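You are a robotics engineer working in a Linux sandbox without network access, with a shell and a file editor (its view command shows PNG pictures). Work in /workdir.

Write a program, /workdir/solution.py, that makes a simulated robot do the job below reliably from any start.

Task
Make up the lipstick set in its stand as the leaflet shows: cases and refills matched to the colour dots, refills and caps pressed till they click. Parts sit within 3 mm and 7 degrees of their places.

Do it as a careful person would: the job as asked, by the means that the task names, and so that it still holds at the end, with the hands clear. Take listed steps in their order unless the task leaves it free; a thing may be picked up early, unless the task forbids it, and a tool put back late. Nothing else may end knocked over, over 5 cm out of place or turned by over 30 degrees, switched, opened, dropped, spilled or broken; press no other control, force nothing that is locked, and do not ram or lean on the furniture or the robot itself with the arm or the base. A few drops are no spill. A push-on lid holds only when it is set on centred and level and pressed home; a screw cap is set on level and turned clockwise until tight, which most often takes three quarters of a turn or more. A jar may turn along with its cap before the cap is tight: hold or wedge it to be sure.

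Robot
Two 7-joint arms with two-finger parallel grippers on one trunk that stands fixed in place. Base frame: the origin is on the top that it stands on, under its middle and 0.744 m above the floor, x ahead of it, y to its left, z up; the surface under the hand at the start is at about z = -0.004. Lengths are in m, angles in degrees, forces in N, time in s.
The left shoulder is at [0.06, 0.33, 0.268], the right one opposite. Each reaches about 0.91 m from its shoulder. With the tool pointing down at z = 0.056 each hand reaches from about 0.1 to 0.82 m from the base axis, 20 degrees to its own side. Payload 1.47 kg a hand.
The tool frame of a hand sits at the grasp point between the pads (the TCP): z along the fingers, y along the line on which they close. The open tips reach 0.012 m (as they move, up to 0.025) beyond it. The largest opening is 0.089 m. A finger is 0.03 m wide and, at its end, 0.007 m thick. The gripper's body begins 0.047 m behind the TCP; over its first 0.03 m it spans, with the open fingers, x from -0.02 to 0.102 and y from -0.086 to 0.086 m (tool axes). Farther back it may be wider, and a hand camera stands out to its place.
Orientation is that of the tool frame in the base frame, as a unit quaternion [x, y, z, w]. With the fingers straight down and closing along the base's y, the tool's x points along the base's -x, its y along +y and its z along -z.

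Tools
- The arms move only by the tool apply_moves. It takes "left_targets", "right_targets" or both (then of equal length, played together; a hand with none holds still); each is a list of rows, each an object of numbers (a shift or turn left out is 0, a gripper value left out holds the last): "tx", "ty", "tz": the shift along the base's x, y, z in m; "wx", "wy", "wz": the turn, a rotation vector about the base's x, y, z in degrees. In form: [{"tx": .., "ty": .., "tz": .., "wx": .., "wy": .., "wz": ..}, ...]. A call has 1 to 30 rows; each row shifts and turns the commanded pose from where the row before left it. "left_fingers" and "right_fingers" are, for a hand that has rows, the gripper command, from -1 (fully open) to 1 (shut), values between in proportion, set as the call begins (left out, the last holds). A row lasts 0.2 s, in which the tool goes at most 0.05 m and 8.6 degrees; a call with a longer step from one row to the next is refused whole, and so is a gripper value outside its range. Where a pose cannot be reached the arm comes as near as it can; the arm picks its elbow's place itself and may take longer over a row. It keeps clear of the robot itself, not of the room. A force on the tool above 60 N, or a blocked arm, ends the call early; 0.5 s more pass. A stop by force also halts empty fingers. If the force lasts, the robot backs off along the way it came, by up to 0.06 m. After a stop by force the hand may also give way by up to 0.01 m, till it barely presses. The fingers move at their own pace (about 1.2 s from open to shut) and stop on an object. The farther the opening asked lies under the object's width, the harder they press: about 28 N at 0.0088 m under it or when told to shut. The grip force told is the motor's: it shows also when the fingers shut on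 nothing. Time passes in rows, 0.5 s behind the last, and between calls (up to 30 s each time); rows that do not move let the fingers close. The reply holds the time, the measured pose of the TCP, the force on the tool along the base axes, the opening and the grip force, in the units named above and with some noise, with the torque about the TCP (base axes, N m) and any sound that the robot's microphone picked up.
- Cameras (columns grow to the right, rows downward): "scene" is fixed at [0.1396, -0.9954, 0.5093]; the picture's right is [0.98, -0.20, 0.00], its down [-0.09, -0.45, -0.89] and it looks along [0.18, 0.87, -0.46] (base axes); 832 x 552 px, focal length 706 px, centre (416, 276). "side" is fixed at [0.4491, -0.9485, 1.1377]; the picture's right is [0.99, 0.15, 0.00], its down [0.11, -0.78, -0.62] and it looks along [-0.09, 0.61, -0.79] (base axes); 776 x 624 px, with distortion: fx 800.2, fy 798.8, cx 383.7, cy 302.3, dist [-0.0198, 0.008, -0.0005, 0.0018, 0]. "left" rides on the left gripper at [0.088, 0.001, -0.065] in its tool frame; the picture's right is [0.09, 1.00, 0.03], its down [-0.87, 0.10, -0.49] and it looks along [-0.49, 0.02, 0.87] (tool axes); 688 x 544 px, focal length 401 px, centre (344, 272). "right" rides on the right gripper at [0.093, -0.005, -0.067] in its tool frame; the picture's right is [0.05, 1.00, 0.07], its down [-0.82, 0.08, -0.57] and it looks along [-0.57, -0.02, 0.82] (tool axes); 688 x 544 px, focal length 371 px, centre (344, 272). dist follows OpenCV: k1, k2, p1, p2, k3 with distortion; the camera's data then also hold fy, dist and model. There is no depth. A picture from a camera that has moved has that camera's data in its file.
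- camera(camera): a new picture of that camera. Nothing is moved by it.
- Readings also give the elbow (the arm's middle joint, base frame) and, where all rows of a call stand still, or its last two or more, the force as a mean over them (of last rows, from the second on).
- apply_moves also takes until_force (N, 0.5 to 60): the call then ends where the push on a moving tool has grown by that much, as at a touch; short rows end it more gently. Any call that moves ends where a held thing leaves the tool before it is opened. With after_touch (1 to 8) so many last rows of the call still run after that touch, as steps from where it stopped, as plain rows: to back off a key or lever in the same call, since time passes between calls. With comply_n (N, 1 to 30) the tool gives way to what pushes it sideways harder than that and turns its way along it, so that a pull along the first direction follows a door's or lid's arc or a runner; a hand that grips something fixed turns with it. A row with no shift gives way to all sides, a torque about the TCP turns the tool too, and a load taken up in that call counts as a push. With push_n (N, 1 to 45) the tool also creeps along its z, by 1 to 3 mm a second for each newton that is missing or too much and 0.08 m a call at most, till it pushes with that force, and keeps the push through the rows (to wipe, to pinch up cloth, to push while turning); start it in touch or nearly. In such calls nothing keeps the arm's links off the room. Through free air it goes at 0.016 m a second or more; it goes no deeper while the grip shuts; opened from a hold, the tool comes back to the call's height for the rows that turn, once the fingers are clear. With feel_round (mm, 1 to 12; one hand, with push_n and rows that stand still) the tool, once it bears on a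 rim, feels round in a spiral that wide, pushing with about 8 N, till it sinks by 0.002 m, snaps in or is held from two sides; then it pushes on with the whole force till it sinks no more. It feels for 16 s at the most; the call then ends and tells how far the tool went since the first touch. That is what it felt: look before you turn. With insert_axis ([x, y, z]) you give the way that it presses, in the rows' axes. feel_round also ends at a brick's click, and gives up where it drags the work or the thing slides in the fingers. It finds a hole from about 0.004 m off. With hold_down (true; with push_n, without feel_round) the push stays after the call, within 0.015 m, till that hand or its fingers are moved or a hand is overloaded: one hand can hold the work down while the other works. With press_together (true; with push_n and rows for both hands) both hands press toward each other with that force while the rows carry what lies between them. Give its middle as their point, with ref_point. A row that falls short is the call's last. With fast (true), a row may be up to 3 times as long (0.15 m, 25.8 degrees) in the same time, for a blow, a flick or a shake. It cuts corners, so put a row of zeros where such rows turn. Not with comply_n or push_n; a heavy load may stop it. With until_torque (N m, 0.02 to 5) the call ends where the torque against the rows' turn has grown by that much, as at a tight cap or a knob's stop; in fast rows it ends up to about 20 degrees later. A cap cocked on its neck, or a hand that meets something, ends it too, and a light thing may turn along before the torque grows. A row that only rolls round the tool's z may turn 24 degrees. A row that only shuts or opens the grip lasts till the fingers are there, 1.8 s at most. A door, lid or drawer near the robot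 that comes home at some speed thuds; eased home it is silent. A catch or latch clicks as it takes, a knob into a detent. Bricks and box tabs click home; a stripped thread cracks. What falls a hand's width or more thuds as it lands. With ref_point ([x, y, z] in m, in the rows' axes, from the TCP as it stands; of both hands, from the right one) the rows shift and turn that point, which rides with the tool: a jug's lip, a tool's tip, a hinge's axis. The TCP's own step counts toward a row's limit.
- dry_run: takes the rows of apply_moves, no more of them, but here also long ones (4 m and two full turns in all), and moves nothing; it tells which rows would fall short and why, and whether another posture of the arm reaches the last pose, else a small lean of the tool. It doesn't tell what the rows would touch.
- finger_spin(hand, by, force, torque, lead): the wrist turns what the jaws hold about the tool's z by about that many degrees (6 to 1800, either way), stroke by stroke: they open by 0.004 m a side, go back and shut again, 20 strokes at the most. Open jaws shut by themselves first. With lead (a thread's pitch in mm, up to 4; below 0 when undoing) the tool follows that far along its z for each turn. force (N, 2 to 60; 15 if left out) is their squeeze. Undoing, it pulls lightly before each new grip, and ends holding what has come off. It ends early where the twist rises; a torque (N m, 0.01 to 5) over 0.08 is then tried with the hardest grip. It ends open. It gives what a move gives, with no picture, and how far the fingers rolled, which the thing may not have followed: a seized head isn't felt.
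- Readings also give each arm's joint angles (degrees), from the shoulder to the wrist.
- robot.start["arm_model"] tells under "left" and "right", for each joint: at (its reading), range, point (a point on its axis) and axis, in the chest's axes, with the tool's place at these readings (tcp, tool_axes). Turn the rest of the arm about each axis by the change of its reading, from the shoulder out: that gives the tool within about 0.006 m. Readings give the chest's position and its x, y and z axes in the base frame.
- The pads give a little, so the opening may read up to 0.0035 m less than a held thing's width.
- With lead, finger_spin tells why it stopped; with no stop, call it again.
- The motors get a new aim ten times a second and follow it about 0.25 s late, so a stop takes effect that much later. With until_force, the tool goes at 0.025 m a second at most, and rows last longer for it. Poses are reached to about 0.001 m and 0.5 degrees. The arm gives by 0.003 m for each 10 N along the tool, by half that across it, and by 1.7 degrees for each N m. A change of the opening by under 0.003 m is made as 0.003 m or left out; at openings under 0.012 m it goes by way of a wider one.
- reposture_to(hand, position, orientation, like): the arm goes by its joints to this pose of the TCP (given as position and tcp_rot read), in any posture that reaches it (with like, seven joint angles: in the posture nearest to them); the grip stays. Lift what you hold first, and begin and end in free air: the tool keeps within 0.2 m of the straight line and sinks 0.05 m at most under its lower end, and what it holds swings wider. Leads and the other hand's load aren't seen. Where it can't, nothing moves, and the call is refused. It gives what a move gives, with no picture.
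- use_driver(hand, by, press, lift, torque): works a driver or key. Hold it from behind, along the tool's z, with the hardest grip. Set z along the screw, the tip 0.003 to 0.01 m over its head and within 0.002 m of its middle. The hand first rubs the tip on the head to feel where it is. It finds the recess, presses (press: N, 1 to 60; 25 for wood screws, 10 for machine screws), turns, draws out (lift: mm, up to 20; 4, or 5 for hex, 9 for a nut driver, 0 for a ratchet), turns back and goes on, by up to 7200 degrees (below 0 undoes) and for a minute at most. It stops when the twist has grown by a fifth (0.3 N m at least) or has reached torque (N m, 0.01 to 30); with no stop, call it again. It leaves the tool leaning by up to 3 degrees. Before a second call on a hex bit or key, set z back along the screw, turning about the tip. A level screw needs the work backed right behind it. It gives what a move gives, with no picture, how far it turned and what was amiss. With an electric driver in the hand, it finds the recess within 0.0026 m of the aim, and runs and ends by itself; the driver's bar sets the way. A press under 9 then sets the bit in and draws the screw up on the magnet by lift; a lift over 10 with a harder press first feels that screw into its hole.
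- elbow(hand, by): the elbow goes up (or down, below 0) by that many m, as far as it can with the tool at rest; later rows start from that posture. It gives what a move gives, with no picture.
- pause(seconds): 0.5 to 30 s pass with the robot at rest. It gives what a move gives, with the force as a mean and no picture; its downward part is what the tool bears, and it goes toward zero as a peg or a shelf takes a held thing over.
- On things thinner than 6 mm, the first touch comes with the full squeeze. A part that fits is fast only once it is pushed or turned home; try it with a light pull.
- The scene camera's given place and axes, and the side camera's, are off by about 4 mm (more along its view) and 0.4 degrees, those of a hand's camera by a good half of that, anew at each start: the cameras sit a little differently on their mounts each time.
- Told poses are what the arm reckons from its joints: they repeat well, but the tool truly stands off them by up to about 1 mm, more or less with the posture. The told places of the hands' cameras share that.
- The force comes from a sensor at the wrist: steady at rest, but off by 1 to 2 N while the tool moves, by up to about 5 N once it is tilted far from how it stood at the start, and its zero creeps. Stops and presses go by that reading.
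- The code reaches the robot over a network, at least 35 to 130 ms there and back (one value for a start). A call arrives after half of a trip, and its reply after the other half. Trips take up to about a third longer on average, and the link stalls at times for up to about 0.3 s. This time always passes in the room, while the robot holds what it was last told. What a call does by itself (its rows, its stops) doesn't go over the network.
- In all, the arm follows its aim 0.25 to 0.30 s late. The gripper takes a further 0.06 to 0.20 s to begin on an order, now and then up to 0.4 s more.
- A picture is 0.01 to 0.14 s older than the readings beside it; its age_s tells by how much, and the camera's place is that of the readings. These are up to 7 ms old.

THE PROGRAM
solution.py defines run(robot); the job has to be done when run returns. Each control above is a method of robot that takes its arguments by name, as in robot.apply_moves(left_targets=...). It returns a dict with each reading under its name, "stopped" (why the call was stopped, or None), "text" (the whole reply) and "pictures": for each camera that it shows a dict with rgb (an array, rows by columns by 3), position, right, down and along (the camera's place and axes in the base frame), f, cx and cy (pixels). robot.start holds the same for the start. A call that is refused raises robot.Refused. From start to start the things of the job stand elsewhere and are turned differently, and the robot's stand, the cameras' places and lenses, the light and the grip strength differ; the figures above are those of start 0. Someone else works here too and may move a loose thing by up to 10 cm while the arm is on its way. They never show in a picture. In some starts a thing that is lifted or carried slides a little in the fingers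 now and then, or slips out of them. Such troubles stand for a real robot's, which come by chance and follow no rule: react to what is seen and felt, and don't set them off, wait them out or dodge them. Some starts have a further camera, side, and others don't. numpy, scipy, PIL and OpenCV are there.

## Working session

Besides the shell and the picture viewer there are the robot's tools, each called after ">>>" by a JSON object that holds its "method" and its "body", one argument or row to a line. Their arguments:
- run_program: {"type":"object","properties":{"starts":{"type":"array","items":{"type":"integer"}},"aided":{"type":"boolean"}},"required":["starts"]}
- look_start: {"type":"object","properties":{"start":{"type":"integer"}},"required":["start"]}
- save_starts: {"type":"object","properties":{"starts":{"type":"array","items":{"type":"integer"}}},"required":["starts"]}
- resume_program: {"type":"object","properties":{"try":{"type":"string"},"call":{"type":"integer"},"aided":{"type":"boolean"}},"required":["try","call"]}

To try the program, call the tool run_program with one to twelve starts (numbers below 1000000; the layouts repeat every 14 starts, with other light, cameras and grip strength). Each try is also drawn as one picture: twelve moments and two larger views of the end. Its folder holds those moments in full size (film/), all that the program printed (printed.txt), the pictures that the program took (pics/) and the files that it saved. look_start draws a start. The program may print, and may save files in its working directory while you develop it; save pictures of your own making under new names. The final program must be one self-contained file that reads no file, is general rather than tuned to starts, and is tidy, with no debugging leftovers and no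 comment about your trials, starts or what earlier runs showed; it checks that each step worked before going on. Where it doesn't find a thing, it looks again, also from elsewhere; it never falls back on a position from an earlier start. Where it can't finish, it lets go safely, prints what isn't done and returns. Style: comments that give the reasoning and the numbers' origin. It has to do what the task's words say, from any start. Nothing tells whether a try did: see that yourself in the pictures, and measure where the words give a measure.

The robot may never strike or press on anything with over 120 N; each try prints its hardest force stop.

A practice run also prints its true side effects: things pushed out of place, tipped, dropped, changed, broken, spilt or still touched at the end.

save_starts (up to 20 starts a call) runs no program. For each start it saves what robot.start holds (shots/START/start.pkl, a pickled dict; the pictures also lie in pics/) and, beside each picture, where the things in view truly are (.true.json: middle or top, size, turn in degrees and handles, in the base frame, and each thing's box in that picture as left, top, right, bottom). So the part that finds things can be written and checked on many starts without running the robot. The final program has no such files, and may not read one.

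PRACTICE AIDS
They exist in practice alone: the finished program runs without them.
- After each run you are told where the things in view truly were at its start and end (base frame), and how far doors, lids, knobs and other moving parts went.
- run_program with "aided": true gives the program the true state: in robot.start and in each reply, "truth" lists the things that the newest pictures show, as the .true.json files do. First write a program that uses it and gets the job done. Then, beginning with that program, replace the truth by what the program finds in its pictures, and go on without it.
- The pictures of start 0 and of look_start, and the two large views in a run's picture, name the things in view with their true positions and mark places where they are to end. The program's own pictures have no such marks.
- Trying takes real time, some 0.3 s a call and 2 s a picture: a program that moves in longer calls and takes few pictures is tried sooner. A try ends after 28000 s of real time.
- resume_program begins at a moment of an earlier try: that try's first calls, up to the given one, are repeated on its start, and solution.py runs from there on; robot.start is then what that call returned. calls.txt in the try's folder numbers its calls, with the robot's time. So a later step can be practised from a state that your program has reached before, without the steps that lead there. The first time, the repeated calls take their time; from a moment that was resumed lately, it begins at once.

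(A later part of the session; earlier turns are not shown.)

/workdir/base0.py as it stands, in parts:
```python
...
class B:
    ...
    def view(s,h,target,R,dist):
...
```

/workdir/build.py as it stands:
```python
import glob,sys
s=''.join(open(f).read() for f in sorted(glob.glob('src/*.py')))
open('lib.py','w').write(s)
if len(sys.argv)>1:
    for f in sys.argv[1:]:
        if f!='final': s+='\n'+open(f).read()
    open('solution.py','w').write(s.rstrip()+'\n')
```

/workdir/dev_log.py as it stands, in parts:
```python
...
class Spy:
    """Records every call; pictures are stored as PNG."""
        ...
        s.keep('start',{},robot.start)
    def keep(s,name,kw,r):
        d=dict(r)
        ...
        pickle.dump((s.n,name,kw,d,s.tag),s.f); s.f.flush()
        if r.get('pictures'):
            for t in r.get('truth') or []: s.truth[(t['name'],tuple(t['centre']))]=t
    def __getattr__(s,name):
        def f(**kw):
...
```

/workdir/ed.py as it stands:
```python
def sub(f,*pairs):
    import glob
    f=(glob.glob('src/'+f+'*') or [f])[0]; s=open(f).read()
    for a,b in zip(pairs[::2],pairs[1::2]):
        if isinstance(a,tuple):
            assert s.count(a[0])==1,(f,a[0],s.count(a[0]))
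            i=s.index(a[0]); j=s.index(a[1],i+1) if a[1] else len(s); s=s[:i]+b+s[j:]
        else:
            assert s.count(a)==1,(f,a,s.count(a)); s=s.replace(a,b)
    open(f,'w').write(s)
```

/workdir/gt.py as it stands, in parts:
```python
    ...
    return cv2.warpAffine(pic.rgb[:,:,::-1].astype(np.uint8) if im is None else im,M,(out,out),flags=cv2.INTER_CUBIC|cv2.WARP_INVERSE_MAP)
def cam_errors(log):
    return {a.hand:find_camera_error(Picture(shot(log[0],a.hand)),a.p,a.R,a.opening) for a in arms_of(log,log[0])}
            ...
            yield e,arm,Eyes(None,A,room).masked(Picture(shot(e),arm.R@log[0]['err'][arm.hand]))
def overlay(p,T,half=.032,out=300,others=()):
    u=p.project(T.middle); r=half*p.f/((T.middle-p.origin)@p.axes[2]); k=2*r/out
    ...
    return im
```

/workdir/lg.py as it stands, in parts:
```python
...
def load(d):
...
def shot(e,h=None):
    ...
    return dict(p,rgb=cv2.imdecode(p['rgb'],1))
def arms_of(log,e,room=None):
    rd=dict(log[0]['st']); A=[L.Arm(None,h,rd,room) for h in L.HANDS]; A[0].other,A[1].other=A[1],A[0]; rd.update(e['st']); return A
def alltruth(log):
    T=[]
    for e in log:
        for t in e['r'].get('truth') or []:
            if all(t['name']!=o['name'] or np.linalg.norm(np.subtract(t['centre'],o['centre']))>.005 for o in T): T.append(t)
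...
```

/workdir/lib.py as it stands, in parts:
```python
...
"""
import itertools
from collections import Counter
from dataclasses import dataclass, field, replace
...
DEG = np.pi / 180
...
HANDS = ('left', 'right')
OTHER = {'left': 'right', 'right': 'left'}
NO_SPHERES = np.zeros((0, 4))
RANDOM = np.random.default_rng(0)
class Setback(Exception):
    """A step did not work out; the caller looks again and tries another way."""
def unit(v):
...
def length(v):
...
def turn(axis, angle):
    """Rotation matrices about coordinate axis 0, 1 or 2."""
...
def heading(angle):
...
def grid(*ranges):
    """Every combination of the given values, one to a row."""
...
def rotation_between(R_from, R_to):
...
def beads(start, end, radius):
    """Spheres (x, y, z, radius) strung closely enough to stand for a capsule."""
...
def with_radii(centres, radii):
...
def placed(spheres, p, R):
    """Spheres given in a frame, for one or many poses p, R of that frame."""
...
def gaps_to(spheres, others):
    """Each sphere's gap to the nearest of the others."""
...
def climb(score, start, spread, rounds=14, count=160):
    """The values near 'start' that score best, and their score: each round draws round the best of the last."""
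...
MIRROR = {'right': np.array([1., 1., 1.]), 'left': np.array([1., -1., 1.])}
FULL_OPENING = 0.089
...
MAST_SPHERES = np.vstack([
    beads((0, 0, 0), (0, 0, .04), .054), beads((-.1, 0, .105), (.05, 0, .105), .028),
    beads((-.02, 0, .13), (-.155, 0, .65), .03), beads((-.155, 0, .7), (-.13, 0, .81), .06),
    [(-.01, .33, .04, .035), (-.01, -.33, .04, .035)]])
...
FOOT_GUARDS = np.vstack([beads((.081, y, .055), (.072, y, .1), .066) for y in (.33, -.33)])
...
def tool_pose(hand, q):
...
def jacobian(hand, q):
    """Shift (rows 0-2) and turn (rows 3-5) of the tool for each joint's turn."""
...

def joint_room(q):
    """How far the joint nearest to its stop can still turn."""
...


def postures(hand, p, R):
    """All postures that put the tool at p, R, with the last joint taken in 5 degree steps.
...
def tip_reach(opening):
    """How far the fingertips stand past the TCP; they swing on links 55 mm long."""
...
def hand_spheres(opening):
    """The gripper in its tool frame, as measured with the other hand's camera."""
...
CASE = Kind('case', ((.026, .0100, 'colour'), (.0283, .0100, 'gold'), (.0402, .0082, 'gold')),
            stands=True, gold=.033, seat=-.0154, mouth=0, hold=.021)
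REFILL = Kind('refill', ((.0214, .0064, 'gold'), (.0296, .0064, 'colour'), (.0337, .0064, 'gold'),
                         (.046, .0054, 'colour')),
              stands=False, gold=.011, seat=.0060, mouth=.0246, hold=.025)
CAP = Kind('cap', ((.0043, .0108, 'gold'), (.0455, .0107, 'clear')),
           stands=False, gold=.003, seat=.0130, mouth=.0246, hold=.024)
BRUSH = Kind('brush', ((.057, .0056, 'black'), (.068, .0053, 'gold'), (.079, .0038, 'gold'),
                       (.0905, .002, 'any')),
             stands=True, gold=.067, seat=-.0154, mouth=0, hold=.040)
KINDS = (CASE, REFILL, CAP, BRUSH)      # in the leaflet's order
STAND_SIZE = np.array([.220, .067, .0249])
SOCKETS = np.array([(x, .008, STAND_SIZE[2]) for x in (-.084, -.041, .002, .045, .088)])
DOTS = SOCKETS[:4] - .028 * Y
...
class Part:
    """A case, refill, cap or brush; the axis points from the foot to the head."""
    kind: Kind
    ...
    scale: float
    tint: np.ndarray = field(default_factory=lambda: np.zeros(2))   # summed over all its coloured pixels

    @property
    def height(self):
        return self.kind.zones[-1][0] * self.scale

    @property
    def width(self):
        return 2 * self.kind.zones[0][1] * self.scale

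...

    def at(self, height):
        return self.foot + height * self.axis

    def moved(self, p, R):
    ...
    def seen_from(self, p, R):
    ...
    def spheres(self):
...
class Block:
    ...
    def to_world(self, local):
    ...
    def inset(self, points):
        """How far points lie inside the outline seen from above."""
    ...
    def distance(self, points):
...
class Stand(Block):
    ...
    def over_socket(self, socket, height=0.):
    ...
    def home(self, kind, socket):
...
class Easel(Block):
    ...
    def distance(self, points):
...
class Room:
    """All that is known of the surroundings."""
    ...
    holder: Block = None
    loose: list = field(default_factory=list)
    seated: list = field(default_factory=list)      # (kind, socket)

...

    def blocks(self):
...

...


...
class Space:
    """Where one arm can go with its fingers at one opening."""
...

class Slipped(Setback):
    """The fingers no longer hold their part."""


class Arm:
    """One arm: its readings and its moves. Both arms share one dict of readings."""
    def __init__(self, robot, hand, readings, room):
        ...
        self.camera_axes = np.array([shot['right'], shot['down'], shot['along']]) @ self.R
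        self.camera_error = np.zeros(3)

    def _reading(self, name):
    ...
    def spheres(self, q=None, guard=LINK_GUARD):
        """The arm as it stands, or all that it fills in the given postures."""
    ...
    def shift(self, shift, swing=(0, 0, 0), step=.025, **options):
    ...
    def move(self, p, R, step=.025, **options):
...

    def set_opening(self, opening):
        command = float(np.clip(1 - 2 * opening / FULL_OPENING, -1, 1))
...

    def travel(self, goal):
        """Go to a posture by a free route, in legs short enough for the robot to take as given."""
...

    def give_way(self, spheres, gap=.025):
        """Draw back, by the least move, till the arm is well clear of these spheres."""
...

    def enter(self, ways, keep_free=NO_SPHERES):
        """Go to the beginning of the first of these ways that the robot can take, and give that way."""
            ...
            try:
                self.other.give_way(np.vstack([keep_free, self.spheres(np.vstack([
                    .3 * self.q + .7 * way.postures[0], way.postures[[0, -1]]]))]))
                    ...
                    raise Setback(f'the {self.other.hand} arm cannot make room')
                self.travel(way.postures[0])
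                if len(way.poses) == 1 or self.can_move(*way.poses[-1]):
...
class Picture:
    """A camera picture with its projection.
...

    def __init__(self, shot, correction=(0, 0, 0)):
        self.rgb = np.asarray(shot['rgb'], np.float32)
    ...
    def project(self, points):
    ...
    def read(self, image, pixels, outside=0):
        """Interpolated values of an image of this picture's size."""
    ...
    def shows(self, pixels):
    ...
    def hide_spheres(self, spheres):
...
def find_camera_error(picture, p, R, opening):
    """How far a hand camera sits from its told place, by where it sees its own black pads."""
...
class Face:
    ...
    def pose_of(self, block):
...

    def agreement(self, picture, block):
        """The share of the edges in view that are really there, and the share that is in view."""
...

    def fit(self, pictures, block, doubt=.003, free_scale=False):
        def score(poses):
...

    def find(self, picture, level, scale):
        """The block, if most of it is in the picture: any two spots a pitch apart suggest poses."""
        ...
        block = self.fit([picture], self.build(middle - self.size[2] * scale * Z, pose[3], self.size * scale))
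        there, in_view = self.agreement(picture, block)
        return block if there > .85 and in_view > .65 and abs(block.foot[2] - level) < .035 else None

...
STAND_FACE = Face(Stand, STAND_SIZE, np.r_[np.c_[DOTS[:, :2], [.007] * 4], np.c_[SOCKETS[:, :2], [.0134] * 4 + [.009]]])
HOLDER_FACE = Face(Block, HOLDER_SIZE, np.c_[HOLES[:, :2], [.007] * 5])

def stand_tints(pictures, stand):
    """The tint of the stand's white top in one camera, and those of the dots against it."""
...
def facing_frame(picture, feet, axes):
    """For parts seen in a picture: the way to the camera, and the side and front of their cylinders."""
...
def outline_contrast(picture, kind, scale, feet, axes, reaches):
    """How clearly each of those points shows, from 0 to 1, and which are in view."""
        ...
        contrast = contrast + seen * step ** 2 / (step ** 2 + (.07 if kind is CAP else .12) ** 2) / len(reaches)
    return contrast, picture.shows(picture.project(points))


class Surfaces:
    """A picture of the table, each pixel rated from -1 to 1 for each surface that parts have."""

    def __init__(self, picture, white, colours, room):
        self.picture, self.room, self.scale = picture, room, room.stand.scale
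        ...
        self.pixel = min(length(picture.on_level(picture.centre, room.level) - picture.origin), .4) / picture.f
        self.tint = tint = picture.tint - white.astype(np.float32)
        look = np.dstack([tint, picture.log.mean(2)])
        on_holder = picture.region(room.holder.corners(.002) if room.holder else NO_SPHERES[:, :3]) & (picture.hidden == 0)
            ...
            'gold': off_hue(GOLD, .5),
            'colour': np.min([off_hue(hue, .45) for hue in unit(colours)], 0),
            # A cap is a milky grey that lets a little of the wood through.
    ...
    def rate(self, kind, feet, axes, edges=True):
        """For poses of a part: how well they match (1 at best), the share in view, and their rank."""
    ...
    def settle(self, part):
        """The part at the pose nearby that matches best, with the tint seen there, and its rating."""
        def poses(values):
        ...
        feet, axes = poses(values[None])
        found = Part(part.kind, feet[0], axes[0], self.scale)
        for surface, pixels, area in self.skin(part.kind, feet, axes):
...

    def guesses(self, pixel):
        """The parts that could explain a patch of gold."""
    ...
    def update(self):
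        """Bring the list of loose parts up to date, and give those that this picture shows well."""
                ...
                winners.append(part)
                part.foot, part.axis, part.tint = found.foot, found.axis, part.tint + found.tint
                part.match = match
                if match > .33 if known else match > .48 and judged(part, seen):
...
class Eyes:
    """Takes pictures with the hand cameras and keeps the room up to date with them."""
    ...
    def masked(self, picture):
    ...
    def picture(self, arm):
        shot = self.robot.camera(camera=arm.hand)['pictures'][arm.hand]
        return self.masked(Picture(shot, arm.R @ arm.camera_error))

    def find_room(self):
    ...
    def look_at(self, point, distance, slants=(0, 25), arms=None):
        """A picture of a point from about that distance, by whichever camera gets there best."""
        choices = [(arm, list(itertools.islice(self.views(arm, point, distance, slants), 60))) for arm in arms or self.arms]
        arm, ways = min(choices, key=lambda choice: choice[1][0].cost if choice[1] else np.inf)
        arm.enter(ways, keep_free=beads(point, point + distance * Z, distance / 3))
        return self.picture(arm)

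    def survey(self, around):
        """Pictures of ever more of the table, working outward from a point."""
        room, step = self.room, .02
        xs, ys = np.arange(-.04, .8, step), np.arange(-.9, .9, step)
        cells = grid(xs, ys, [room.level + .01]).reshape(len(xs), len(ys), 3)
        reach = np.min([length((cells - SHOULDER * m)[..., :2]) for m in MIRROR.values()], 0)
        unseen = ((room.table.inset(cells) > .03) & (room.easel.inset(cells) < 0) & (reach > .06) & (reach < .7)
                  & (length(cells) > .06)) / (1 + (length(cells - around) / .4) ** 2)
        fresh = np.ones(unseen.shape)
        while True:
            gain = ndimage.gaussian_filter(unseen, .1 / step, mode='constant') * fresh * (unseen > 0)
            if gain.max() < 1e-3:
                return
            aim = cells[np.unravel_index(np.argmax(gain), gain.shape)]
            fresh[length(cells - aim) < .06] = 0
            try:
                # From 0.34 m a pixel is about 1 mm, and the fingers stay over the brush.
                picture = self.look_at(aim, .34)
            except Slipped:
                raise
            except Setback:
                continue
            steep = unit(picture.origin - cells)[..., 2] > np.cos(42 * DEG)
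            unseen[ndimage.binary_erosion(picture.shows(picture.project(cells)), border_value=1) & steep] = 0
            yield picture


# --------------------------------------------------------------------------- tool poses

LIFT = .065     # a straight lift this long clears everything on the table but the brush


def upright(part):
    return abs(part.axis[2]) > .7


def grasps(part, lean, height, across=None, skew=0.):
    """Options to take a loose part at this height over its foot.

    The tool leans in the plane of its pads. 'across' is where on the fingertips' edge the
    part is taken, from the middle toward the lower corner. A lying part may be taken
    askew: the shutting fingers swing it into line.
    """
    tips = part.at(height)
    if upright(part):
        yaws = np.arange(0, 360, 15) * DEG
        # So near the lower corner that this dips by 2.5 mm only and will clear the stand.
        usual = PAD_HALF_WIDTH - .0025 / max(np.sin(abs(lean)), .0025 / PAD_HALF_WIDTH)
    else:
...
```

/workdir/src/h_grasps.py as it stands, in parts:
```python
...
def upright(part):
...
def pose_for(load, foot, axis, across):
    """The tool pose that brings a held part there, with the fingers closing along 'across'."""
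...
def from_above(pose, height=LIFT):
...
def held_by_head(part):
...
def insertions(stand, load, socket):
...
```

View /workdir/v/a.png

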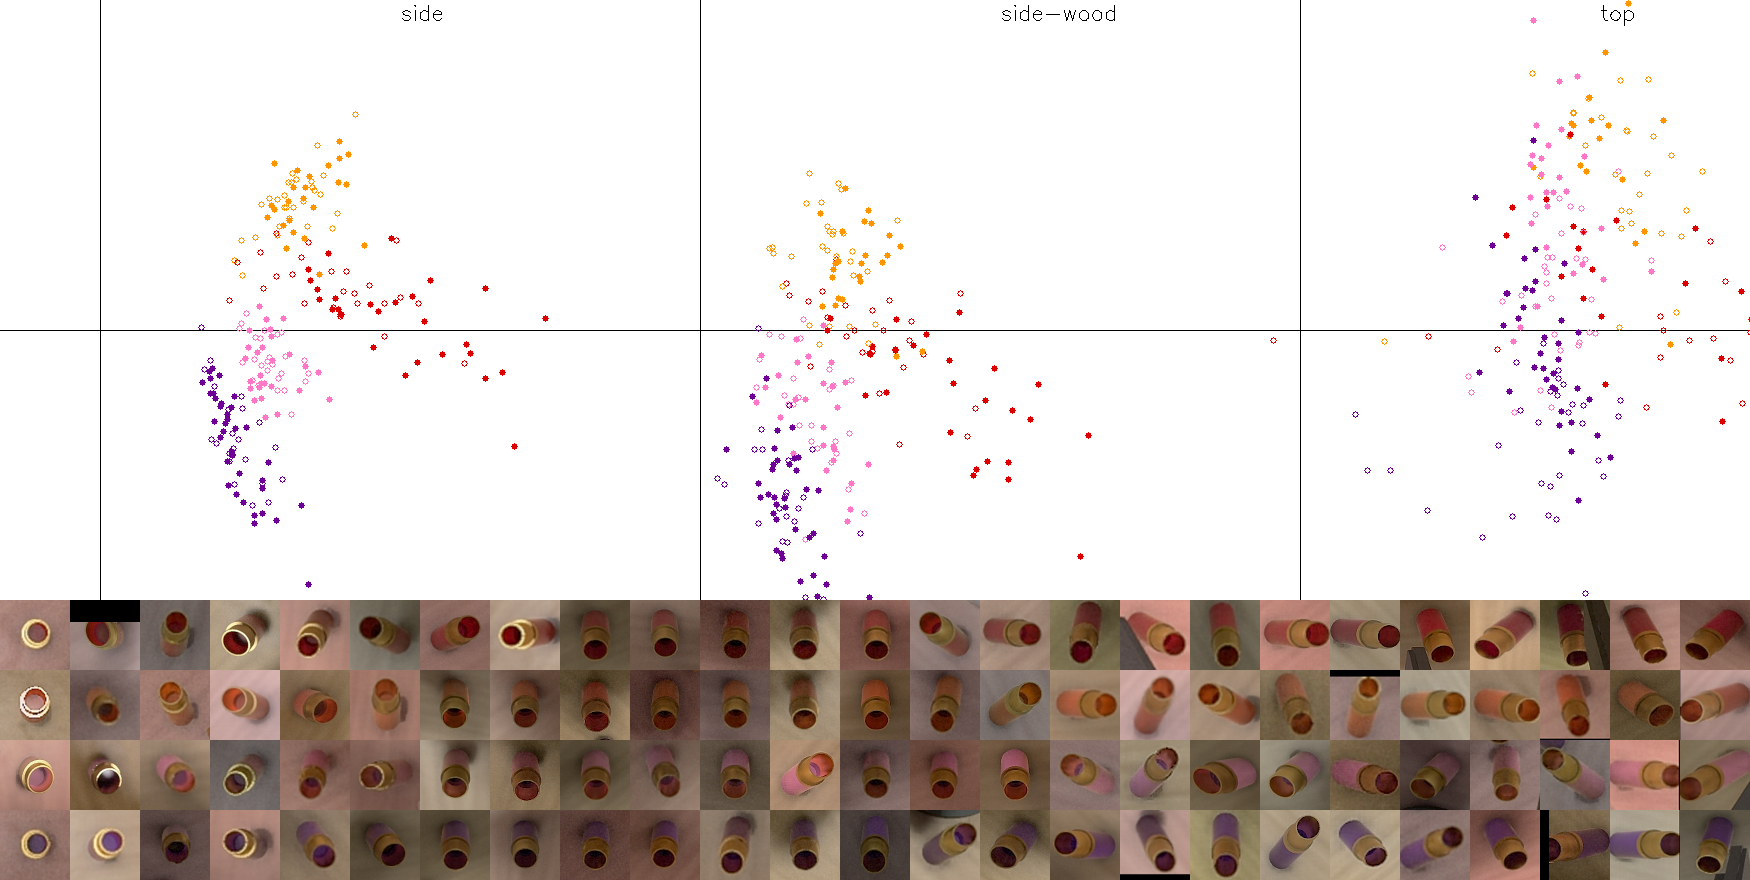

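```bash
cd /workdir && python - <<'E'
import ed
ed.sub('b_',("    tint: np.ndarray","\n    @property\n    def height"),"    tints: list = field(default_factory=list)       # (slant, tint) of each look at its colour\n",
"    def at(self, height):",'''    @property
    def tint(self):
        """A glossy side seen at a glance mirrors the table, so the squarest looks count most."""
        slants, tints = zip(*self.tints or [(1, (0, 0))])
        return np.average(tints, 0, np.sin(slants) ** 12)

    def at(self, height):''')
ed.sub('f2',("        found = Part(part.kind, feet[0]","    def guesses"),'''        return (replace(part, foot=feet[0], axis=axes[0]), *np.ravel(self.rate(part.kind, feet, axes)))

''',"that matches best, with the tint seen there, and its rating","that matches best, and its rating",
"""                part.foot, part.axis, part.tint = found.foot, found.axis, part.tint + found.tint
""","""                part.foot, part.axis = found.foot, found.axis
                note_tint(picture, part)
""","def __init__(self, picture, white, colours, room):","def __init__(self, picture, room):","unit(colours)","unit(room.colours)",
"        self.tint = tint = picture.tint - white.astype(np.float32)\n","        tint = picture.tint - picture.white.astype(np.float32)\n",
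"class Surfaces:",'''def side_tints(picture, part, low, high):
    """The tints in view between two heights on the side of a part that faces the camera."""
    _, side, front = facing_frame(picture, part.foot, part.axis)
    ring = heading(np.linspace(65, 115, 5) * DEG)[:, :2] @ [side, front] * part.width / 2
    pixels = picture.project(ring[:, None] + part.at(np.linspace(low, high, 8)[:, None] * part.scale))
    return picture.read(picture.tint, pixels)[picture.shows(pixels)] - picture.white


def note_tint(picture, part):
    starts = [0] + [zone[0] for zone in part.kind.zones]
    for start, (end, _, surface) in zip(starts, part.kind.zones):
        tints = side_tints(picture, part, start + .2 * (end - start), end - .3 * (end - start))
        if surface == 'colour' and len(tints) > 20:
            slant = np.arccos(abs(unit(picture.origin - part.middle) @ part.axis))
            part.tints.append((slant, np.median(tints, 0)))


def fit_held(pictures, load, p, R):
    """A part's pose between the fingers. They centre it; it can only slide and swivel between them."""
    pivot = load.at(np.clip((Z * (tip_reach(load.width) - .008) - load.foot) @ load.axis, .008, load.height - .008))
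    usual = np.array([.0012, .0004, .0012, 2 * DEG])

    def poses(values):
        swivel = turn(1, values[:, 3])
        return pivot + values[:, :3] + swivel @ (load.foot - pivot), swivel @ load.axis

    def score(values):
        feet, axes = poses(values)
        total = count = 0
        for picture in pictures:
            contrast, seen = outline_contrast(picture, load.kind, load.scale, p + feet @ R.T, axes @ R.T, (1.5, 4))
            total, count = total + np.where(seen, contrast, .6).sum(1), count + seen.shape[1]
        return total / count - .006 * np.log1p((values / usual) ** 2).sum(1) - .006 * (values[:, 1] / usual[1]) ** 2

    tries = [climb(score, np.zeros(4), usual * [wide, 1, wide, wide], rounds=10, count=100 * wide) for wide in (1, 5)]
    (foot,), (axis,) = poses(max(tries, key=lambda fit: fit[1])[0][None])
    return replace(load, foot=foot, axis=axis)


class Surfaces:''',"""    return contrast, picture.shows(picture.project(points))""","""    return contrast, seen""")
ed.sub('b_',"    loose: list = field","    colours: np.ndarray = None                      # the tints of the four dots\n    loose: list = field")
ed.sub('f1',("def stand_tints",None),'''def stand_white(pictures, stand):
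    """The tint that one camera gives the stand's white top; overexposed pixels hardly count."""
    blank = stand.to_world(grid(SOCKETS[:4, 0] + .0215, np.linspace(-.028, .028, 9), STAND_SIZE[2:]) * stand.scale)
    views = [(picture, picture.project(blank)) for picture in pictures]
    weights = [p.shows(pixels) * np.where(p.read(p.rgb, pixels).max(-1) < 250, 1, .02) for p, pixels in views]
    return np.average(np.vstack([p.read(p.tint, pixels) for p, pixels in views]), 0, np.hstack(weights) + 1e-9)


def dot_colours(pictures, stand):
    """Each dot's tint, from the picture in which the lamp's glare washes it out least."""
    dots = stand.to_world((DOTS[:, None] + .004 * heading(np.arange(8) * 45 * DEG)) * stand.scale)
    tints = np.array([(np.median(p.read(p.tint, p.project(dots)), 1) - p.white)
                      * p.shows(p.project(dots)).all(1, keepdims=True) for p in pictures])
    return tints[length(tints).argmax(0), range(len(DOTS))]


''',("    def agreement","    def fit("),'''    def agreement(self, picture, block, seated=()):
        """The share of the edges in view that are really there, and the share that is in view."""
        covered = copy.copy(picture)
        covered.hidden = picture.hidden.copy()
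        for place in seated:
            covered.hide_spheres(block.home(*place).spheres())
        contrast, seen = self.contrast(covered, self.pose_of(block)[None], 2.5)
        return (contrast > .3).sum() / max(seen.sum(), 1), seen.mean()

''',"def find(self, picture, level, scale):","def find(self, picture, level, scale, seated=()):",
"""        there, in_view = self.agreement(picture, block)
        return block if there > .85 and in_view > .65 and""","""        there, in_view = self.agreement(picture, block, seated)[0], self.agreement(picture, block)[1]
        return block if there > .85 and in_view > .65 and""")
ed.sub('a_',"import itertools\n","import copy\nimport itertools\n","def joint_room(q):",'''def give(hand, q):
    """Shift and turn of the tool for each newton that pushes it up.

    The joints' stiffness (N m a radian) is fitted to the readings under a push of 50 N;
    the 0.3 mm on top is the robot's own figure.
    """
    J = jacobian(hand, q)
    return (J / [1150, 1150, 770, 770, 770, 600, 600]) @ J[2] + np.r_[.0003 * Z, 0, 0, 0]


def joint_room(q):''')
ed.sub('e_',"def __init__(self, shot, correction=(0, 0, 0)):","def __init__(self, shot, correction=0., white=None):\n        self.white = white")
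ed.sub('d_',"        self.camera_error = np.zeros(3)\n","""        self.camera_error = find_camera_error(Picture(shot), self.p, self.R, self.opening)
        self.camera_white = np.zeros(2)     # shared with its pictures, and set once the stand is seen
""","""    def enter(self, ways, keep_free=NO_SPHERES):""","""    def enter(self, ways, keep_free=NO_SPHERES, other_stays=False):""",
("                self.other.give_way(np.vstack","                self.travel(way.postures[0])"),'''                if not other_stays:
                    self.other.give_way(np.vstack([keep_free, self.spheres(np.vstack([
                        .3 * self.q + .7 * way.postures[0], way.postures[[0, -1]]]))]))
                    if gaps_to(self.spheres(way.postures, guard=0), self.other.spheres()).min() < 0:
                        raise Setback(f'the {self.other.hand} arm cannot make room')
''')
ed.sub('g_',"Picture(shot, arm.R @ arm.camera_error))","Picture(shot, arm.R @ arm.camera_error, arm.camera_white))",
("        fresh = np.ones(unseen.shape)",None),'''        fresh = np.ones(unseen.shape)
        for _ in range(count):
            gain = ndimage.gaussian_filter(unseen, .1 / step, mode='constant') * fresh * (unseen > 0)
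            aim = cells[np.unravel_index(np.argmax(gain), gain.shape)]
            fresh[length(cells - aim) < .06] *= .1
            # From 0.34 m a pixel is about 1 mm, and the fingers stay over the brush.
            picture = self.look_at(aim, .34)
            if picture:
                steep = unit(picture.origin - cells)[..., 2] > np.cos(42 * DEG)
                seen = ndimage.binary_erosion(picture.shows(picture.project(cells)), border_value=1)
                unseen[seen & steep] *= .12
                yield picture

    def find_blocks(self, around):
        """Search for the stand and the holder, whichever is not known, and give the pictures taken."""
        room, pictures = self.room, []
        for picture in self.survey(around):
            pictures.append(picture)
            if not room.stand:
                room.stand = STAND_FACE.find(picture, room.level, room.scale, room.seated)
                if room.stand and room.colours is None:
                    pictures += self.measure_stand(picture)
            if room.stand and not room.holder:
                finds = (HOLDER_FACE.find(picture, room.level, room.scale) for picture in pictures[::-1])
                room.holder = next((find for find in finds if find and room.stand.inset(find.foot) < 0), None)
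            if room.stand and (room.holder or len(pictures) > 14):
                for block in filter(None, (room.stand, room.holder)):
                    block.foot[2] = room.level
                return pictures
        raise Setback('the stand is nowhere to be seen')

    def measure_stand(self, first):
        """Close looks from both hands tell the stand's size from its distance, and the colours."""
        room = self.room
        views = [[self.look_at(room.stand.to_world([x, 0, STAND_SIZE[2]]), .2, arms=[arm]) for x in (-.06, .06)]
                 for arm in self.arms]
        pictures = [picture for pair in views for picture in pair if picture]
        room.stand = STAND_FACE.fit(pictures + [first], room.stand, doubt=.008, free_scale=True)
        room.stand = STAND_FACE.fit(pictures or [first], room.stand, free_scale=len(pictures) > 1)
        room.scale, room.table.foot[2] = room.stand.scale, room.stand.foot[2]
        for arm in self.arms:
            own = [picture for picture in pictures + [first] if picture.white is arm.camera_white]
            if own:
                arm.camera_white[:] = stand_white(own, room.stand)
        room.colours = dot_colours(pictures + [first], room.stand)
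        return pictures

    def check_blocks(self, picture):
        """Follow small shifts of the stand and the holder; forget one that is gone from its place."""
        room = self.room
        for name, face, seated in (('stand', STAND_FACE, room.seated), ('holder', HOLDER_FACE, ())):
            block = getattr(room, name)
            if not block or unit(picture.origin - block.foot)[2] < .6:
                continue
            there, in_view = face.agreement(picture, block, seated)
            if in_view > .3 and there < .6:
                block = face.fit([picture], block)
                found = face.agreement(picture, block, seated)[0] > .65 and abs(block.foot[2] - room.level) < .012
                block.foot[2] = room.level
                if not found:
                    setattr(room, name, None)
                    self.find_blocks(block.foot)
                    raise Setback(f'the {name} has been moved')
                if in_view > .6:
                    setattr(room, name, block)

    def scan(self, picture):
        """Bring the room up to date with a picture, and give the loose parts that it shows well."""
        if not picture:
            return []
        self.check_blocks(picture)
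        return Surfaces(picture, self.room).update()

    def confirm(self, part, slants=(25, 40)):
        """Look at a part, from a second side if need be, and forget it if it isn't there."""
        for arms in (None, self.arms[:1], self.arms[1:]):
            if part not in self.room.loose or part in self.scan(self.look_at(part.middle, .26, slants, arms)):
                return
        self.room.loose = [other for other in self.room.loose if other is not part]

    def gather(self, kind, count, around):
        """Look till just so many loose parts of a kind are known, and their colours; give them."""
        def known():
            return [part for part in self.room.loose if part.kind is kind]

        pictures, checked = self.survey(around), []
        while True:
            # Seen from less than 36 degrees off its axis, a case looks too much like the table.
            doubtful = [part for part in known() if part not in checked and (
                len(known()) > count or kind in (CASE, REFILL) and all(slant < 36 * DEG for slant, _ in part.tints))]
            if doubtful and len(known()) >= count:
                checked.append(doubtful[0])
                self.confirm(doubtful[0], (42, 52))
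            elif len(known()) < count and (picture := next(pictures, None)):
                self.scan(picture)
            else:
                return known()


''',"def survey(self, around):","def survey(self, around, count=16):",
("        arm.enter(ways, keep_free=beads","    def survey"),'''        try:
            arm.enter(ways, keep_free=beads(point, point + distance * Z, distance / 3))
        except Slipped:
            raise
        except Setback:
            return None
        return self.picture(arm)

''',"by whichever camera gets there best.","by whichever camera gets there best, if any.")
ed.sub('b_',"    colours: np.ndarray = None ","    scale: float = 1.\n    colours: np.ndarray = None ")
E
cat >> src/h_grasps.py <<'E'


def offerings(load, hand):
    """Options to hold a part out between the arms, its head toward the other hand."""
    options = []
    for x, y, z, bearing, rise in grid((.24, .30, .36), (-.06, .02, .10), (.13, .19, .27), (70, 90, 110), (0, 25, 45, 60)):
        place, axis = MIRROR[OTHER[hand]] * np.array([(x, y, z), turn(2, -bearing * DEG) @ turn(1, -rise * DEG) @ X])
        for across in (np.cross(Z, axis), np.cross(axis, Z)):
            p, R = pose_for(load, place, axis, across)
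            # Best with both tools pointing downward alike, and low, where a part has not far to fall.
            if R[2, 2] < .05:
                options.append((2 * abs(R[2, 2] + axis[2]) + 5 * z + 2 * abs(y - .02), [(p, R)]))
    return options


def receptions(part, giver_R):
    """Options to take a part by its head, with the fingers crossed over those that hold it."""
    poses = [pose_for(held_by_head(part), part.foot, part.axis, side * giver_R[:, 1]) for side in (1, -1)]
    return [(0, [(p + (part.height - part.kind.hold + .02) * part.axis, R), (p, R)]) for p, R in poses]


def resting_places(room, p, R, part):
    """Options to put a part down in the open, as it was picked up with the tool at p, R."""
    spots = grid(np.arange(.2, .45, .025), np.arange(-.4, .41, .025), [part.middle[2]])
    things = np.vstack([MAST_SPHERES, FOOT_GUARDS] + [other.spheres() for other in room.loose])
    clear = np.min([block.distance(spots) for block in room.blocks()] + [
        -room.easel.inset(spots) - .03, room.table.inset(spots), gaps_to(with_radii(spots, np.zeros(1)), things)], 0)
    costs = 25 * np.maximum(.08 - clear, 0) + 2 * length(spots - .3 * X) + length(spots - part.middle)
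    return [(costs[i], from_above((spots[i] + spin @ (p - part.middle), spin @ R)))
            for i in np.argsort(costs)[:30:2] for spin in turn(2, np.arange(0, 360, 45) * DEG)]


E
cat > src/i_job.py <<'E'
# --------------------------------------------------------------------------- the job

WORK_AREA = np.array([.28, 0, 0])   # searches begin between the arms
TOUCH = 4.                          # N; twice the force reading's error on the move
HARDEST_PRESS = 46.                 # N; push fits are said to need up to about 42


class Job:
    def __init__(self, robot):
        self.room, readings = Room(), dict(robot.start)
        self.arms = [Arm(robot, hand, readings, self.room) for hand in HANDS]
        self.arms[0].other, self.arms[1].other = self.arms[::-1]
        self.eyes = Eyes(robot, self.arms, self.room)
        self.troubles = Counter()       # setbacks by part
        self.search_from = WORK_AREA
        self.picked_at = {}             # for each arm, the tool pose at which it took its load

    def open_sockets(self, kind):
        """Where a part of this kind can go next."""
        if kind is BRUSH:
            return [4] * ((BRUSH, 4) not in self.room.seated)
        return [socket for socket in range(4)
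                if sum(place[1] == socket for place in self.room.seated) == KINDS.index(kind)]

    def choose(self, kind):
        """The next part and its socket. There is one part of each colour, which settles close calls."""
        sockets = self.open_sockets(kind)
        parts = self.eyes.gather(kind, len(sockets), self.search_from)
        if not parts:
            raise Setback(f'no {kind.name} is to be seen')
        pairs = list(zip(parts, sockets))
        if kind in (CASE, REFILL):
            tints, colours = np.array([part.tint for part in parts]), self.room.colours[sockets]
            unlike = cdist(tints, colours) ** 2 + cdist(unit(tints), unit(colours)) ** 2
            pairs = [(parts[i], sockets[j]) for i, j in zip(*linear_sum_assignment(unlike))]
        return min(pairs, key=lambda pair: (self.troubles[pair[0]], length(pair[0].middle - self.room.stand.foot)))

    # ---- taking

    def reach(self, part):
        """Bring an open hand over a loose part; give the arm, its way down and the grasps that it is from."""
        trouble = Setback(f'the {part.kind.name} cannot be reached')
        for grasps_of, play in itertools.product((ready_grasps, makeshift_grasps), (.016, .008)):
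            plans = []
            for arm in self.arms:
                ways = Space(self.room, arm.hand, part.width + play, without=[part.foot]).ways(arm.q, grasps_of(part))
                plans += [(way.cost, arm, itertools.chain([way], ways)) for way in itertools.islice(ways, 1)]
            # After a setback chance has a say, so that the same thing isn't tried over and over.
            for _, arm, ways in sorted(plans, key=lambda plan: plan[0] + self.troubles[part] * RANDOM.random()):
                arm.set_opening(part.width + play)
                try:
                    return arm, arm.enter(ways), grasps_of
                except Setback as setback:
                    trouble = setback
        raise trouble

    def take(self, part):
        """Pick a loose part up, after a last look from just over it, and give the arm that has it."""
        planned = replace(part)
        arm, way, _ = self.reach(part)
        if part not in self.eyes.scan(self.eyes.picture(arm)):
            self.eyes.confirm(part)
            if part not in self.room.loose:
                raise Setback(f'the {part.kind.name} is gone from its place')
            arm.enter([way])
        swing = np.cross(planned.axis, part.axis)
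        if length(part.middle - planned.middle) > .008 or planned.axis @ part.axis < np.cos(12 * DEG):
            raise Setback(f'the {part.kind.name} is not where it was seen before')
        spin = Rotation.from_rotvec(swing).as_matrix()
        (over, R), (p, _) = [(part.middle + spin @ (at - planned.middle), spin @ facing) for at, facing in way.poses]
        arm.move(over, R)
        if not arm.approach(p, R):
            arm.move(over, R)
            raise Setback(f'the fingers met something on the way to the {part.kind.name}')
        try:
            arm.grip(part)
            self.room.loose.remove(part)
            self.picked_at[arm] = arm.p, arm.R
        finally:
            arm.move(over, R, step=.012)
        return arm

    def put_down(self, arm):
        """Set the part down in the open, from where any grasp can be had."""
        p, R = self.picked_at[arm]
        opening = arm.load.width + .012
        options = resting_places(self.room, p, R, arm.load.moved(p, R))
        way = arm.enter(Space(self.room, arm.hand, opening).ways(arm.q, options))
        arm.approach(*way.poses[-1])
        part = arm.carried
        arm.release(opening)
        arm.move(*way.poses[0])
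        axis = Z * np.sign(part.axis[2]) if upright(part) else unit(part.axis * [1, 1, 0])
        middle = np.r_[part.middle[:2], self.room.level + (part.height if upright(part) else part.width) / 2]
        self.room.loose.append(replace(part, foot=middle - axis * part.height / 2, axis=axis))

    def hand_over(self, giver):
        """Pass a part to the other hand, which takes it by the head. Tells whether there was room for that."""
        taker, opening = giver.other, giver.load.width + .016

        def receiving(q=None):
            p, R = (giver.p, giver.R) if q is None else tool_pose(giver.hand, q)
            hand = giver.spheres(q)[:-len(giver.load.spheres())]
            return Space(self.room, taker.hand, opening, hand).ways(taker.q, receptions(giver.load.moved(p, R), R))

        fingers = placed(hand_spheres(opening), *receptions(giver.load, np.eye(3))[0][1][-1])
        if gaps_to(fingers[fingers[:, 3] < .008], hand_spheres(giver.opening)).min() < .003:
            return False
        taker.set_opening(opening)
        ways = Space(self.room, giver.hand, giver.opening, load=giver.load).ways(giver.q, offerings(giver.load, giver.hand))
        giver.enter(way for way in itertools.islice(ways, 0, 240, 3) if next(receiving(way.postures[0]), None))
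        way = taker.enter(receiving(), other_stays=True)
        giver.load = fit_held([self.eyes.picture(arm) for arm in self.arms], giver.load, giver.p, giver.R)
        part = giver.carried
        _, (back, (p, R)) = max(receptions(part, giver.R), key=lambda option: option[1][0][1][:, 1] @ way.poses[0][1][:, 1])
        if gaps_to(placed(hand_spheres(opening), p, R), placed(hand_spheres(giver.opening), giver.p, giver.R)).min() < 0:
            return False
        taker.move(*back)
        try:
            if not taker.approach(p, R):
                raise Setback('the hands touched as one was to pass a part to the other')
            taker.grip(part)
            giver.release(opening)
        finally:
            taker.move(*back, step=.012)
        standing = Part(part.kind, WORK_AREA + self.room.level * Z, Z, part.scale)
        self.picked_at[taker] = pose_for(taker.load, standing.foot, Z, Y)
        return True

    # ---- putting in

    def insert(self, arm, socket):
        """Lower the held part into its place, press it home if it is to click, and let go."""
        room, kind, opening = self.room, arm.load.kind, arm.load.width + .010
        space = Space(room, arm.hand, opening, without=[room.stand.over_socket(socket)])
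        way = arm.enter(space.ways(arm.q, insertions(room.stand, arm.load, socket)))
        # The part and the stand are measured in one picture, so that the camera's error drops out.
        picture = self.eyes.picture(arm)
        arm.load = fit_held([picture], arm.load, arm.p, arm.R)
        picture.hide_spheres(arm.carried.spheres())
        self.eyes.check_blocks(picture)
        for place in room.seated:
            picture.hide_spheres(room.stand.home(*place).spheres())
        stand = STAND_FACE.fit([picture], room.stand, doubt=.002)
        room.stand = replace(stand, foot=np.r_[stand.foot[:2], room.level])
        p, R = pose_for(arm.load, stand.home(kind, socket).foot, Z, way.poses[0][1][:, 1])
        over, depth = np.r_[p[:2], arm.p[2]], (kind.mouth - kind.seat) * room.scale
        arm.move(over, R)
        if not (arm.approach(p + (depth + .005) * Z, R) and self.sink(arm, p, R, depth)):
            arm.move(np.r_[arm.p[:2], over[2]], R, step=.008)
            raise Setback(f'the {kind.name} does not go into its place')
        if kind in (REFILL, CAP):
            self.press(arm, .004)
        arm.release(opening)
        room.seated.append((kind, socket))
        arm.move(np.r_[arm.p[:2], over[2]], R, step=.012)

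    def sink(self, arm, p, R, depth):
        """Go down till the part bears; if that is on the rim, feel round for the hole. Tells whether it is in."""
        arm.move(p - .004 * Z, R, step=.002, until_force=TOUCH)
        if arm.p[2] - p[2] > .55 * depth:
            arm.play([{}] * 3, feel_round=4, push_n=9, insert_axis=[0, 0, -1])
            if arm.p[2] - p[2] > .003:
                arm.shift((p[2] - .004 - arm.p[2]) * Z, step=.002, until_force=TOUCH)
        arm.unload()
        return arm.p[2] - p[2] < .55 * depth

    def press(self, arm, most_slide):
        """Push down ever harder till it clicks or the part slides in the fingers. Tells whether it clicked.

        A pushing arm bends outward, which would drag the stand; each step allows for that.
        """
        (p, R), yielding = (arm.p, arm.R), give(arm.hand, arm.q)
        sent, clicked = np.zeros(6), False
        for _ in range(25):
            step = -yielding * np.clip(HARDEST_PRESS + 1 - arm.force[2], 1, 4)
            step += .5 * np.r_[(p - arm.p) * [1, 1, 0], rotation_between(arm.R, R)]
            sent += step
            arm.shift(step[:3], step[3:], step=.002)
            clicked = 'heard' in arm.readings['text']
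            if clicked or arm.force[2] > HARDEST_PRESS or p[2] - arm.p[2] > most_slide:
                break
        back = np.r_[(arm.p[2] - p[2]) * Z, 0, 0, 0] - sent
        arm.shift(back[:3], back[3:], step=.005)
        return clicked

    def deliver(self, arm, socket):
        if arm.load.axis[2] > -.8:
            if not self.hand_over(arm):
                return self.put_down(arm)
            arm = arm.other
        self.insert(arm, socket)

    def fill(self, kind):
        """Put in all the parts of one kind."""
        setbacks, part, socket = 0, None, None
        while self.open_sockets(kind) and setbacks < 8:
            try:
                arm = next((arm for arm in self.arms if arm.load), None)
                if not arm:
                    part, socket = self.choose(kind)
                    self.search_from = part.middle
                    arm = self.take(part)
                self.deliver(arm, socket)
            except Setback as setback:
                print(f'Setback: {setback.args[0]}.')
                setbacks += 1
                self.troubles[part] += 1
                if isinstance(setback, Slipped):
                    self.search_from = setback.args[1].middle * [1, 1, 0]

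    def run(self):
        self.eyes.find_room()
        for picture in self.eyes.find_blocks(WORK_AREA):
            Surfaces(picture, self.room).update()
        for kind in KINDS:
            self.eyes.gather(kind, 1 if kind is BRUSH else 4, WORK_AREA)
        for kind in KINDS:
            self.fill(kind)


def run(robot):
    Job(robot).run()
E
python - <<'E'
import ed
ed.sub('d_',("    def set_opening","    def travel"),'''    def approach(self, p, R):
        """A straight move that ends at any touch; tells whether it arrived.

        It halts 6 mm short, so that the last bit can make up for the arm's lag.
        """
        short = p + .006 * unit(self.p - p)
        return not (self.move(short, R, step=.005, until_force=TOUCH + 1) or self.move(p, R, step=.002, until_force=TOUCH))

    def unload(self):
        """Rise till the tool no longer presses down."""
        if self.force[2] > 2:
            self.shift((self.force[2] - 1) * give(self.hand, self.q)[2] * Z)

    def set_opening(self, opening):
        if abs(opening - self.opening) > .002:
            command = float(np.clip(1 - 2 * opening / FULL_OPENING, -1, 1))
            self.play([{}, {}], **{f'{self.hand}_fingers': command})

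    def grip(self, part):
        """Shut the fingers on a part; the opening tells whether it is between them."""
        opening = self.opening
        self.set_opening(0)
        if abs(self.opening - part.width) > .003:
            self.set_opening(opening)
            raise Setback(f'the fingers missed the {part.kind.name}')
        held = part.seen_from(self.p, self.R)
        axis = unit(held.axis * [1, 0, 1])
        self.load = replace(held, foot=held.middle * [1, 0, 1] - axis * held.height / 2, axis=axis)

    def release(self, opening):
        self.load = None
        self.set_opening(opening)

''',"class Slipped(Setback):","TOUCH = 4.      # N; twice the force reading's error on the move\n\n\nclass Slipped(Setback):")
ed.sub('i_',"TOUCH = 4.                          # N; twice the force reading's error on the move\n","")
E
cat > dev_run.py <<'E'
def _trace(cls,name,fmt):
    f=getattr(cls,name)
    def g(self,*a,**k):
        old=SPY.tag; SPY.tag=name; n0=SPY.n; t=_time.process_time(); r='EXC'
        try:
            r=f(self,*a,**k); return r
        finally:
            SPY.tag=old
            try: m=fmt(self,r,*a)
            except Exception as e: m='?'
            if m is not None and SPY.n>n0: print(f'[{n0+1}-{SPY.n}] {name} {m} {_time.process_time()-t:.0f}s',file=SPY.txt)
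    setattr(cls,name,g)
def _truth_err(P):
    T=[t for t in SPY.last_truth if P.kind.name in t['name'] and 'holder' not in t['name']]
    if T:
        t=min(T,key=lambda t:length(P.middle-t['centre'])); return P.middle-t['centre'],t['tilt']-np.degrees(np.arccos(abs(P.axis[2])))
    return np.full(3,np.nan),np.nan
_fit_held=fit_held
def fit_held(pictures,load,p,R):
    out=_fit_held(pictures,load,p,R); e,t=_truth_err(out.moved(p,R))
    print('  held',load.kind.name,len(pictures),'change',((out.foot-load.foot)*1000).round(1),np.degrees(np.cross(load.axis,out.axis)[1]).round(1),'err(tool)',(e@R*1000).round(1),round(t,1),file=SPY.txt)
    SPY.note('held',(load.kind.name,load.scale,load.foot,load.axis,out.foot,out.axis,p,R,len(pictures))); return out
def run(robot):
    global SPY
    SPY=robot=Spy(robot); t0=_time.process_time()
    if not hasattr(Job,'_t'):
        Job._t=1
        _trace(Job,'take',lambda s,r,P:f'{P.kind.name} {P.middle} {getattr(r,"hand",r)}')
        for n in('hand_over','put_down','insert','press','sink'): _trace(Job,n,lambda s,r,a,*x:f'{a.hand} {r}')
        _trace(Eyes,'gather',lambda s,r,k,*x:f'{k.name} {[(p.middle[:2].round(3),p.tint.round(2)) for p in r]}')
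        _trace(Eyes,'find_blocks',lambda s,r,*x:f'{s.room.stand} {s.room.holder} {s.room.colours.round(2).tolist()}')
        _c=Job.choose
        def choose(self,kind):
            SPY.note('state',dump_state(self)); return _c(self,kind)
        Job.choose=choose
    job=Job(robot)
    try: job.run()
    except Exception: traceback.print_exc(file=__import__('sys').stdout)
    print('end',job.arms[0].readings['clock'],'cpu',round(_time.process_time()-t0),'calls',robot.n)
def dump_state(job):
    r=job.room; B=lambda b:b and (b.foot,b.yaw,b.size)
    return dict(blocks=[B(b) for b in(r.table,r.easel,r.stand,r.holder)],scale=r.scale,colours=r.colours,loose=[(p.kind.name,p.foot,p.axis,p.tints) for p in r.loose],
                seated=[(k.name,i) for k,i in r.seated],cams=[(a.camera_place,a.camera_axes,a.camera_error,a.camera_white) for a in job.arms])
E
python - <<'E'
import ed
ed.sub('dev_log.py',"    def keep(s","""    last_truth=[]
    def note(s,name,data): pickle.dump((s.n,name,data,{},s.tag),s.f); s.f.flush()
    def keep(s""","        if r.get('pictures'):\n","        if r.get('pictures'):\n            s.last_truth=r.get('truth') or []\n")
ed.sub('lg.py',"def arms_of(log,e,room=None):\n    rd=dict(log[0]['st']); A=[L.Arm(None,h,rd,room) for h in L.HANDS]; A[0].other,A[1].other=A[1],A[0]; rd.update(e['st']); return A",
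"""def arms_of(log,e,room=None):
    if 'arms' not in log[0]:
        rd=dict(log[0]['st'],pictures={h:shot(log[0],h) for h in L.HANDS}); log[0]['arms']=[L.Arm(None,h,rd,room) for h in L.HANDS]
    A=[L.copy.copy(a) for a in log[0]['arms']]; A[0].other,A[1].other=A[1],A[0]
    for a in A: a.readings=e['st']; a.room=room
    return A""")
ed.sub('gt.py',("def cam_errors","def overlay"),'''def pic_of(log,e,room=None):
    A=arms_of(log,e,room); arm=A[e['kw']['camera']=='right']
    return arm,Eyes(None,A,room).masked(Picture(shot(e),arm.R@arm.camera_error,arm.camera_white))
def pics(log,room,tags=None):
    for e in log:
        if e['name']=='camera' and (tags is None or e['tag'] in tags): yield (e,*pic_of(log,e,room))
KN={k.name:k for k in KINDS}
def room_at(log,n):
    S=[e for e in log if e['name']=='state']; d=([e for e in S if e['n']<=n] or S[:1])[-1]['kw']
    r=Room(*[b and c(*b) for c,b in zip((Block,Easel,Stand,Block),d['blocks'])],scale=d['scale'],colours=d['colours'])
    r.loose=[Part(KN[k],f,a,r.scale,list(t)) for k,f,a,t in d['loose']]; r.seated=[(KN[k],i) for k,i in d['seated']]
    for a,c in zip(arms_of(log,log[0]),d['cams']): a.camera_white[:]=c[3]
    return r
''')
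E
python build.py dev_log.py dev_run.py && python -c "import solution"
```

```text
(no output)
```

>>> {"method": "run_program", "body": {
  "starts": [3],
  "aided": true
}}

```text
start 3: the program ran to its end; ended at 88 s after 75 calls; force stops 0; side effects: lip case purple is still touched; picture: runs/018_start3/film.png
truly, at the start (base frame, m): lipstick case middle [0.313, 0.546, 0.011], turned 172.0 degrees; lipstick case middle [0.392, 0.582, 0.011], turned 121.0 degrees; lipstick case middle [0.417, 0.424, 0.011], turned -98.0 degrees; lipstick case middle [0.221, 0.389, 0.011], turned -97.0 degrees; lip brush middle [0.309, -0.144, 0.041], turned -23.0 degrees; lipstick refill middle [0.21, -0.017, -0.002], turned 179.0 degrees; clear lipstick cap middle [0.522, 0.517, 0.002], turned -45.0 degrees; lipstick refill middle [0.434, -0.058, -0.002], turned 6.0 degrees; clear lipstick cap middle [0.356, 0.336, 0.002], turned -102.0 degrees; lipstick refill middle [0.33, -0.225, -0.002], turned 100.0 degrees; clear lipstick cap middle [0.443, 0.639, 0.002], turned -127.0 degrees; lipstick refill middle [0.146, 0.164, -0.002], turned 152.0 degrees; clear lipstick cap middle [0.22, 0.44, 0.002], turned 16.0 degrees; lipstick leaflet middle [0.581, 0.153, 0.124], turned -87.0 degrees; refill holder middle [0.293, -0.063, -0.001], turned -79.0 degrees; lipstick stand middle [0.269, 0.164, 0.003], turned -131.0 degrees
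truly, at the end (base frame, m): lipstick case middle [0.313, 0.546, 0.011], turned 172.0 degrees; lipstick case middle [0.392, 0.582, 0.011], turned 121.0 degrees; lipstick case middle [0.417, 0.424, 0.011], turned -98.0 degrees; lipstick case middle [0.422, 0.345, 0.12], turned -156.0 degrees; lip brush middle [0.309, -0.144, 0.041], turned -23.0 degrees; lipstick refill middle [0.21, -0.017, -0.002], turned 179.0 degrees; clear lipstick cap middle [0.522, 0.517, 0.002], turned -45.0 degrees; lipstick refill middle [0.434, -0.058, -0.002], turned 6.0 degrees; clear lipstick cap middle [0.356, 0.336, 0.002], turned -102.0 degrees; lipstick refill middle [0.33, -0.225, -0.002], turned 100.0 degrees; clear lipstick cap middle [0.443, 0.639, 0.002], turned -127.0 degrees; lipstick refill middle [0.146, 0.164, -0.002], turned 152.0 degrees; clear lipstick cap middle [0.22, 0.44, 0.002], turned 16.0 degrees; refill holder middle [0.293, -0.063, -0.001], turned -79.0 degrees; lipstick leaflet middle [0.581, 0.153, 0.124], turned -87.0 degrees; lipstick stand middle [0.269, 0.164, 0.003], turned -131.0 degrees
e_to left [  58.  -34.  -28.  163.   47.    7. -121.] it found no way there; nothing moved
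66 REFUSED reposture_to left [  75.  -38.  -46.  163.   33.   11. -118.] it found no way there; nothing moved
67 REFUSED reposture_to left [  82.  -43.  -53.  162.   26.   15. -113.] it found no way there; nothing moved
Setback: reposture_to was refused: it found no way there; nothing moved.
68 REFUSED reposture_to left [  68.  -35.  -38.  163.   39.    8. -123.] it found no way there; nothing moved
69 REFUSED reposture_to left [  58.  -34.  -28.  163.   47.    7. -121.] it found no way there; nothing moved
70 REFUSED reposture_to left [  75.  -38.  -46.  163.   33.   11. -118.] it found no way there; nothing moved
71 REFUSED reposture_to left [  82.  -43.  -53.  162.   26.   15. -113.] it found no way there; nothing moved
Setback: reposture_to was refused: it found no way there; nothing moved.
72 REFUSED reposture_to left [  68.  -35.  -38.  163.   39.    8. -123.] it found no way there; nothing moved
73 REFUSED reposture_to left [  58.  -34.  -28.  163.   47.    7. -121.] it found no way there; nothing moved
74 REFUSED reposture_to left [  75.  -38.  -46.  163.   33.   11. -118.] it found no way there; nothing moved
75 REFUSED reposture_to left [  82.  -43.  -53.  162.   26.   15. -113.] it found no way there; nothing moved
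Setback: reposture_to was refused: it found no way there; nothing moved.
Traceback (most recent call last):
  File "solution.py", line 1808, in run
    try: job.run()
         ~~~~~~~^^
  File "solution.py", line 1729, in run
    self.fill(kind)
    ~~~~~~~~~^^^^^^
  File "solution.py", line 1714, in fill
    self.deliver(arm, socket)
    ~~~~~~~~~~~~^^^^^^^^^^^^^
  File "solution.py", line 1702, in deliver
    self.insert(arm, socket)
    ~~~~~~~~~~~^^^^^^^^^^^^^
  File "solution.py", line 1777, in g
    r=f(self,*a,**k); return r
  File "solution.py", line 1645, in insert
    space = Space(room, arm.hand, opening, without=[room.stand.over_socket(socket)])
  File "solution.py", line 472, in __init__
    self.parts = np.vstack([FLANGES] + [part.spheres() for part in room.parts() if not any(
                                                                                       ~~~^
ValueError: The truth value of an array with more than one element is ambiguous. Use a.any() or a.all()
end 83.6 cpu 25 calls 75
```

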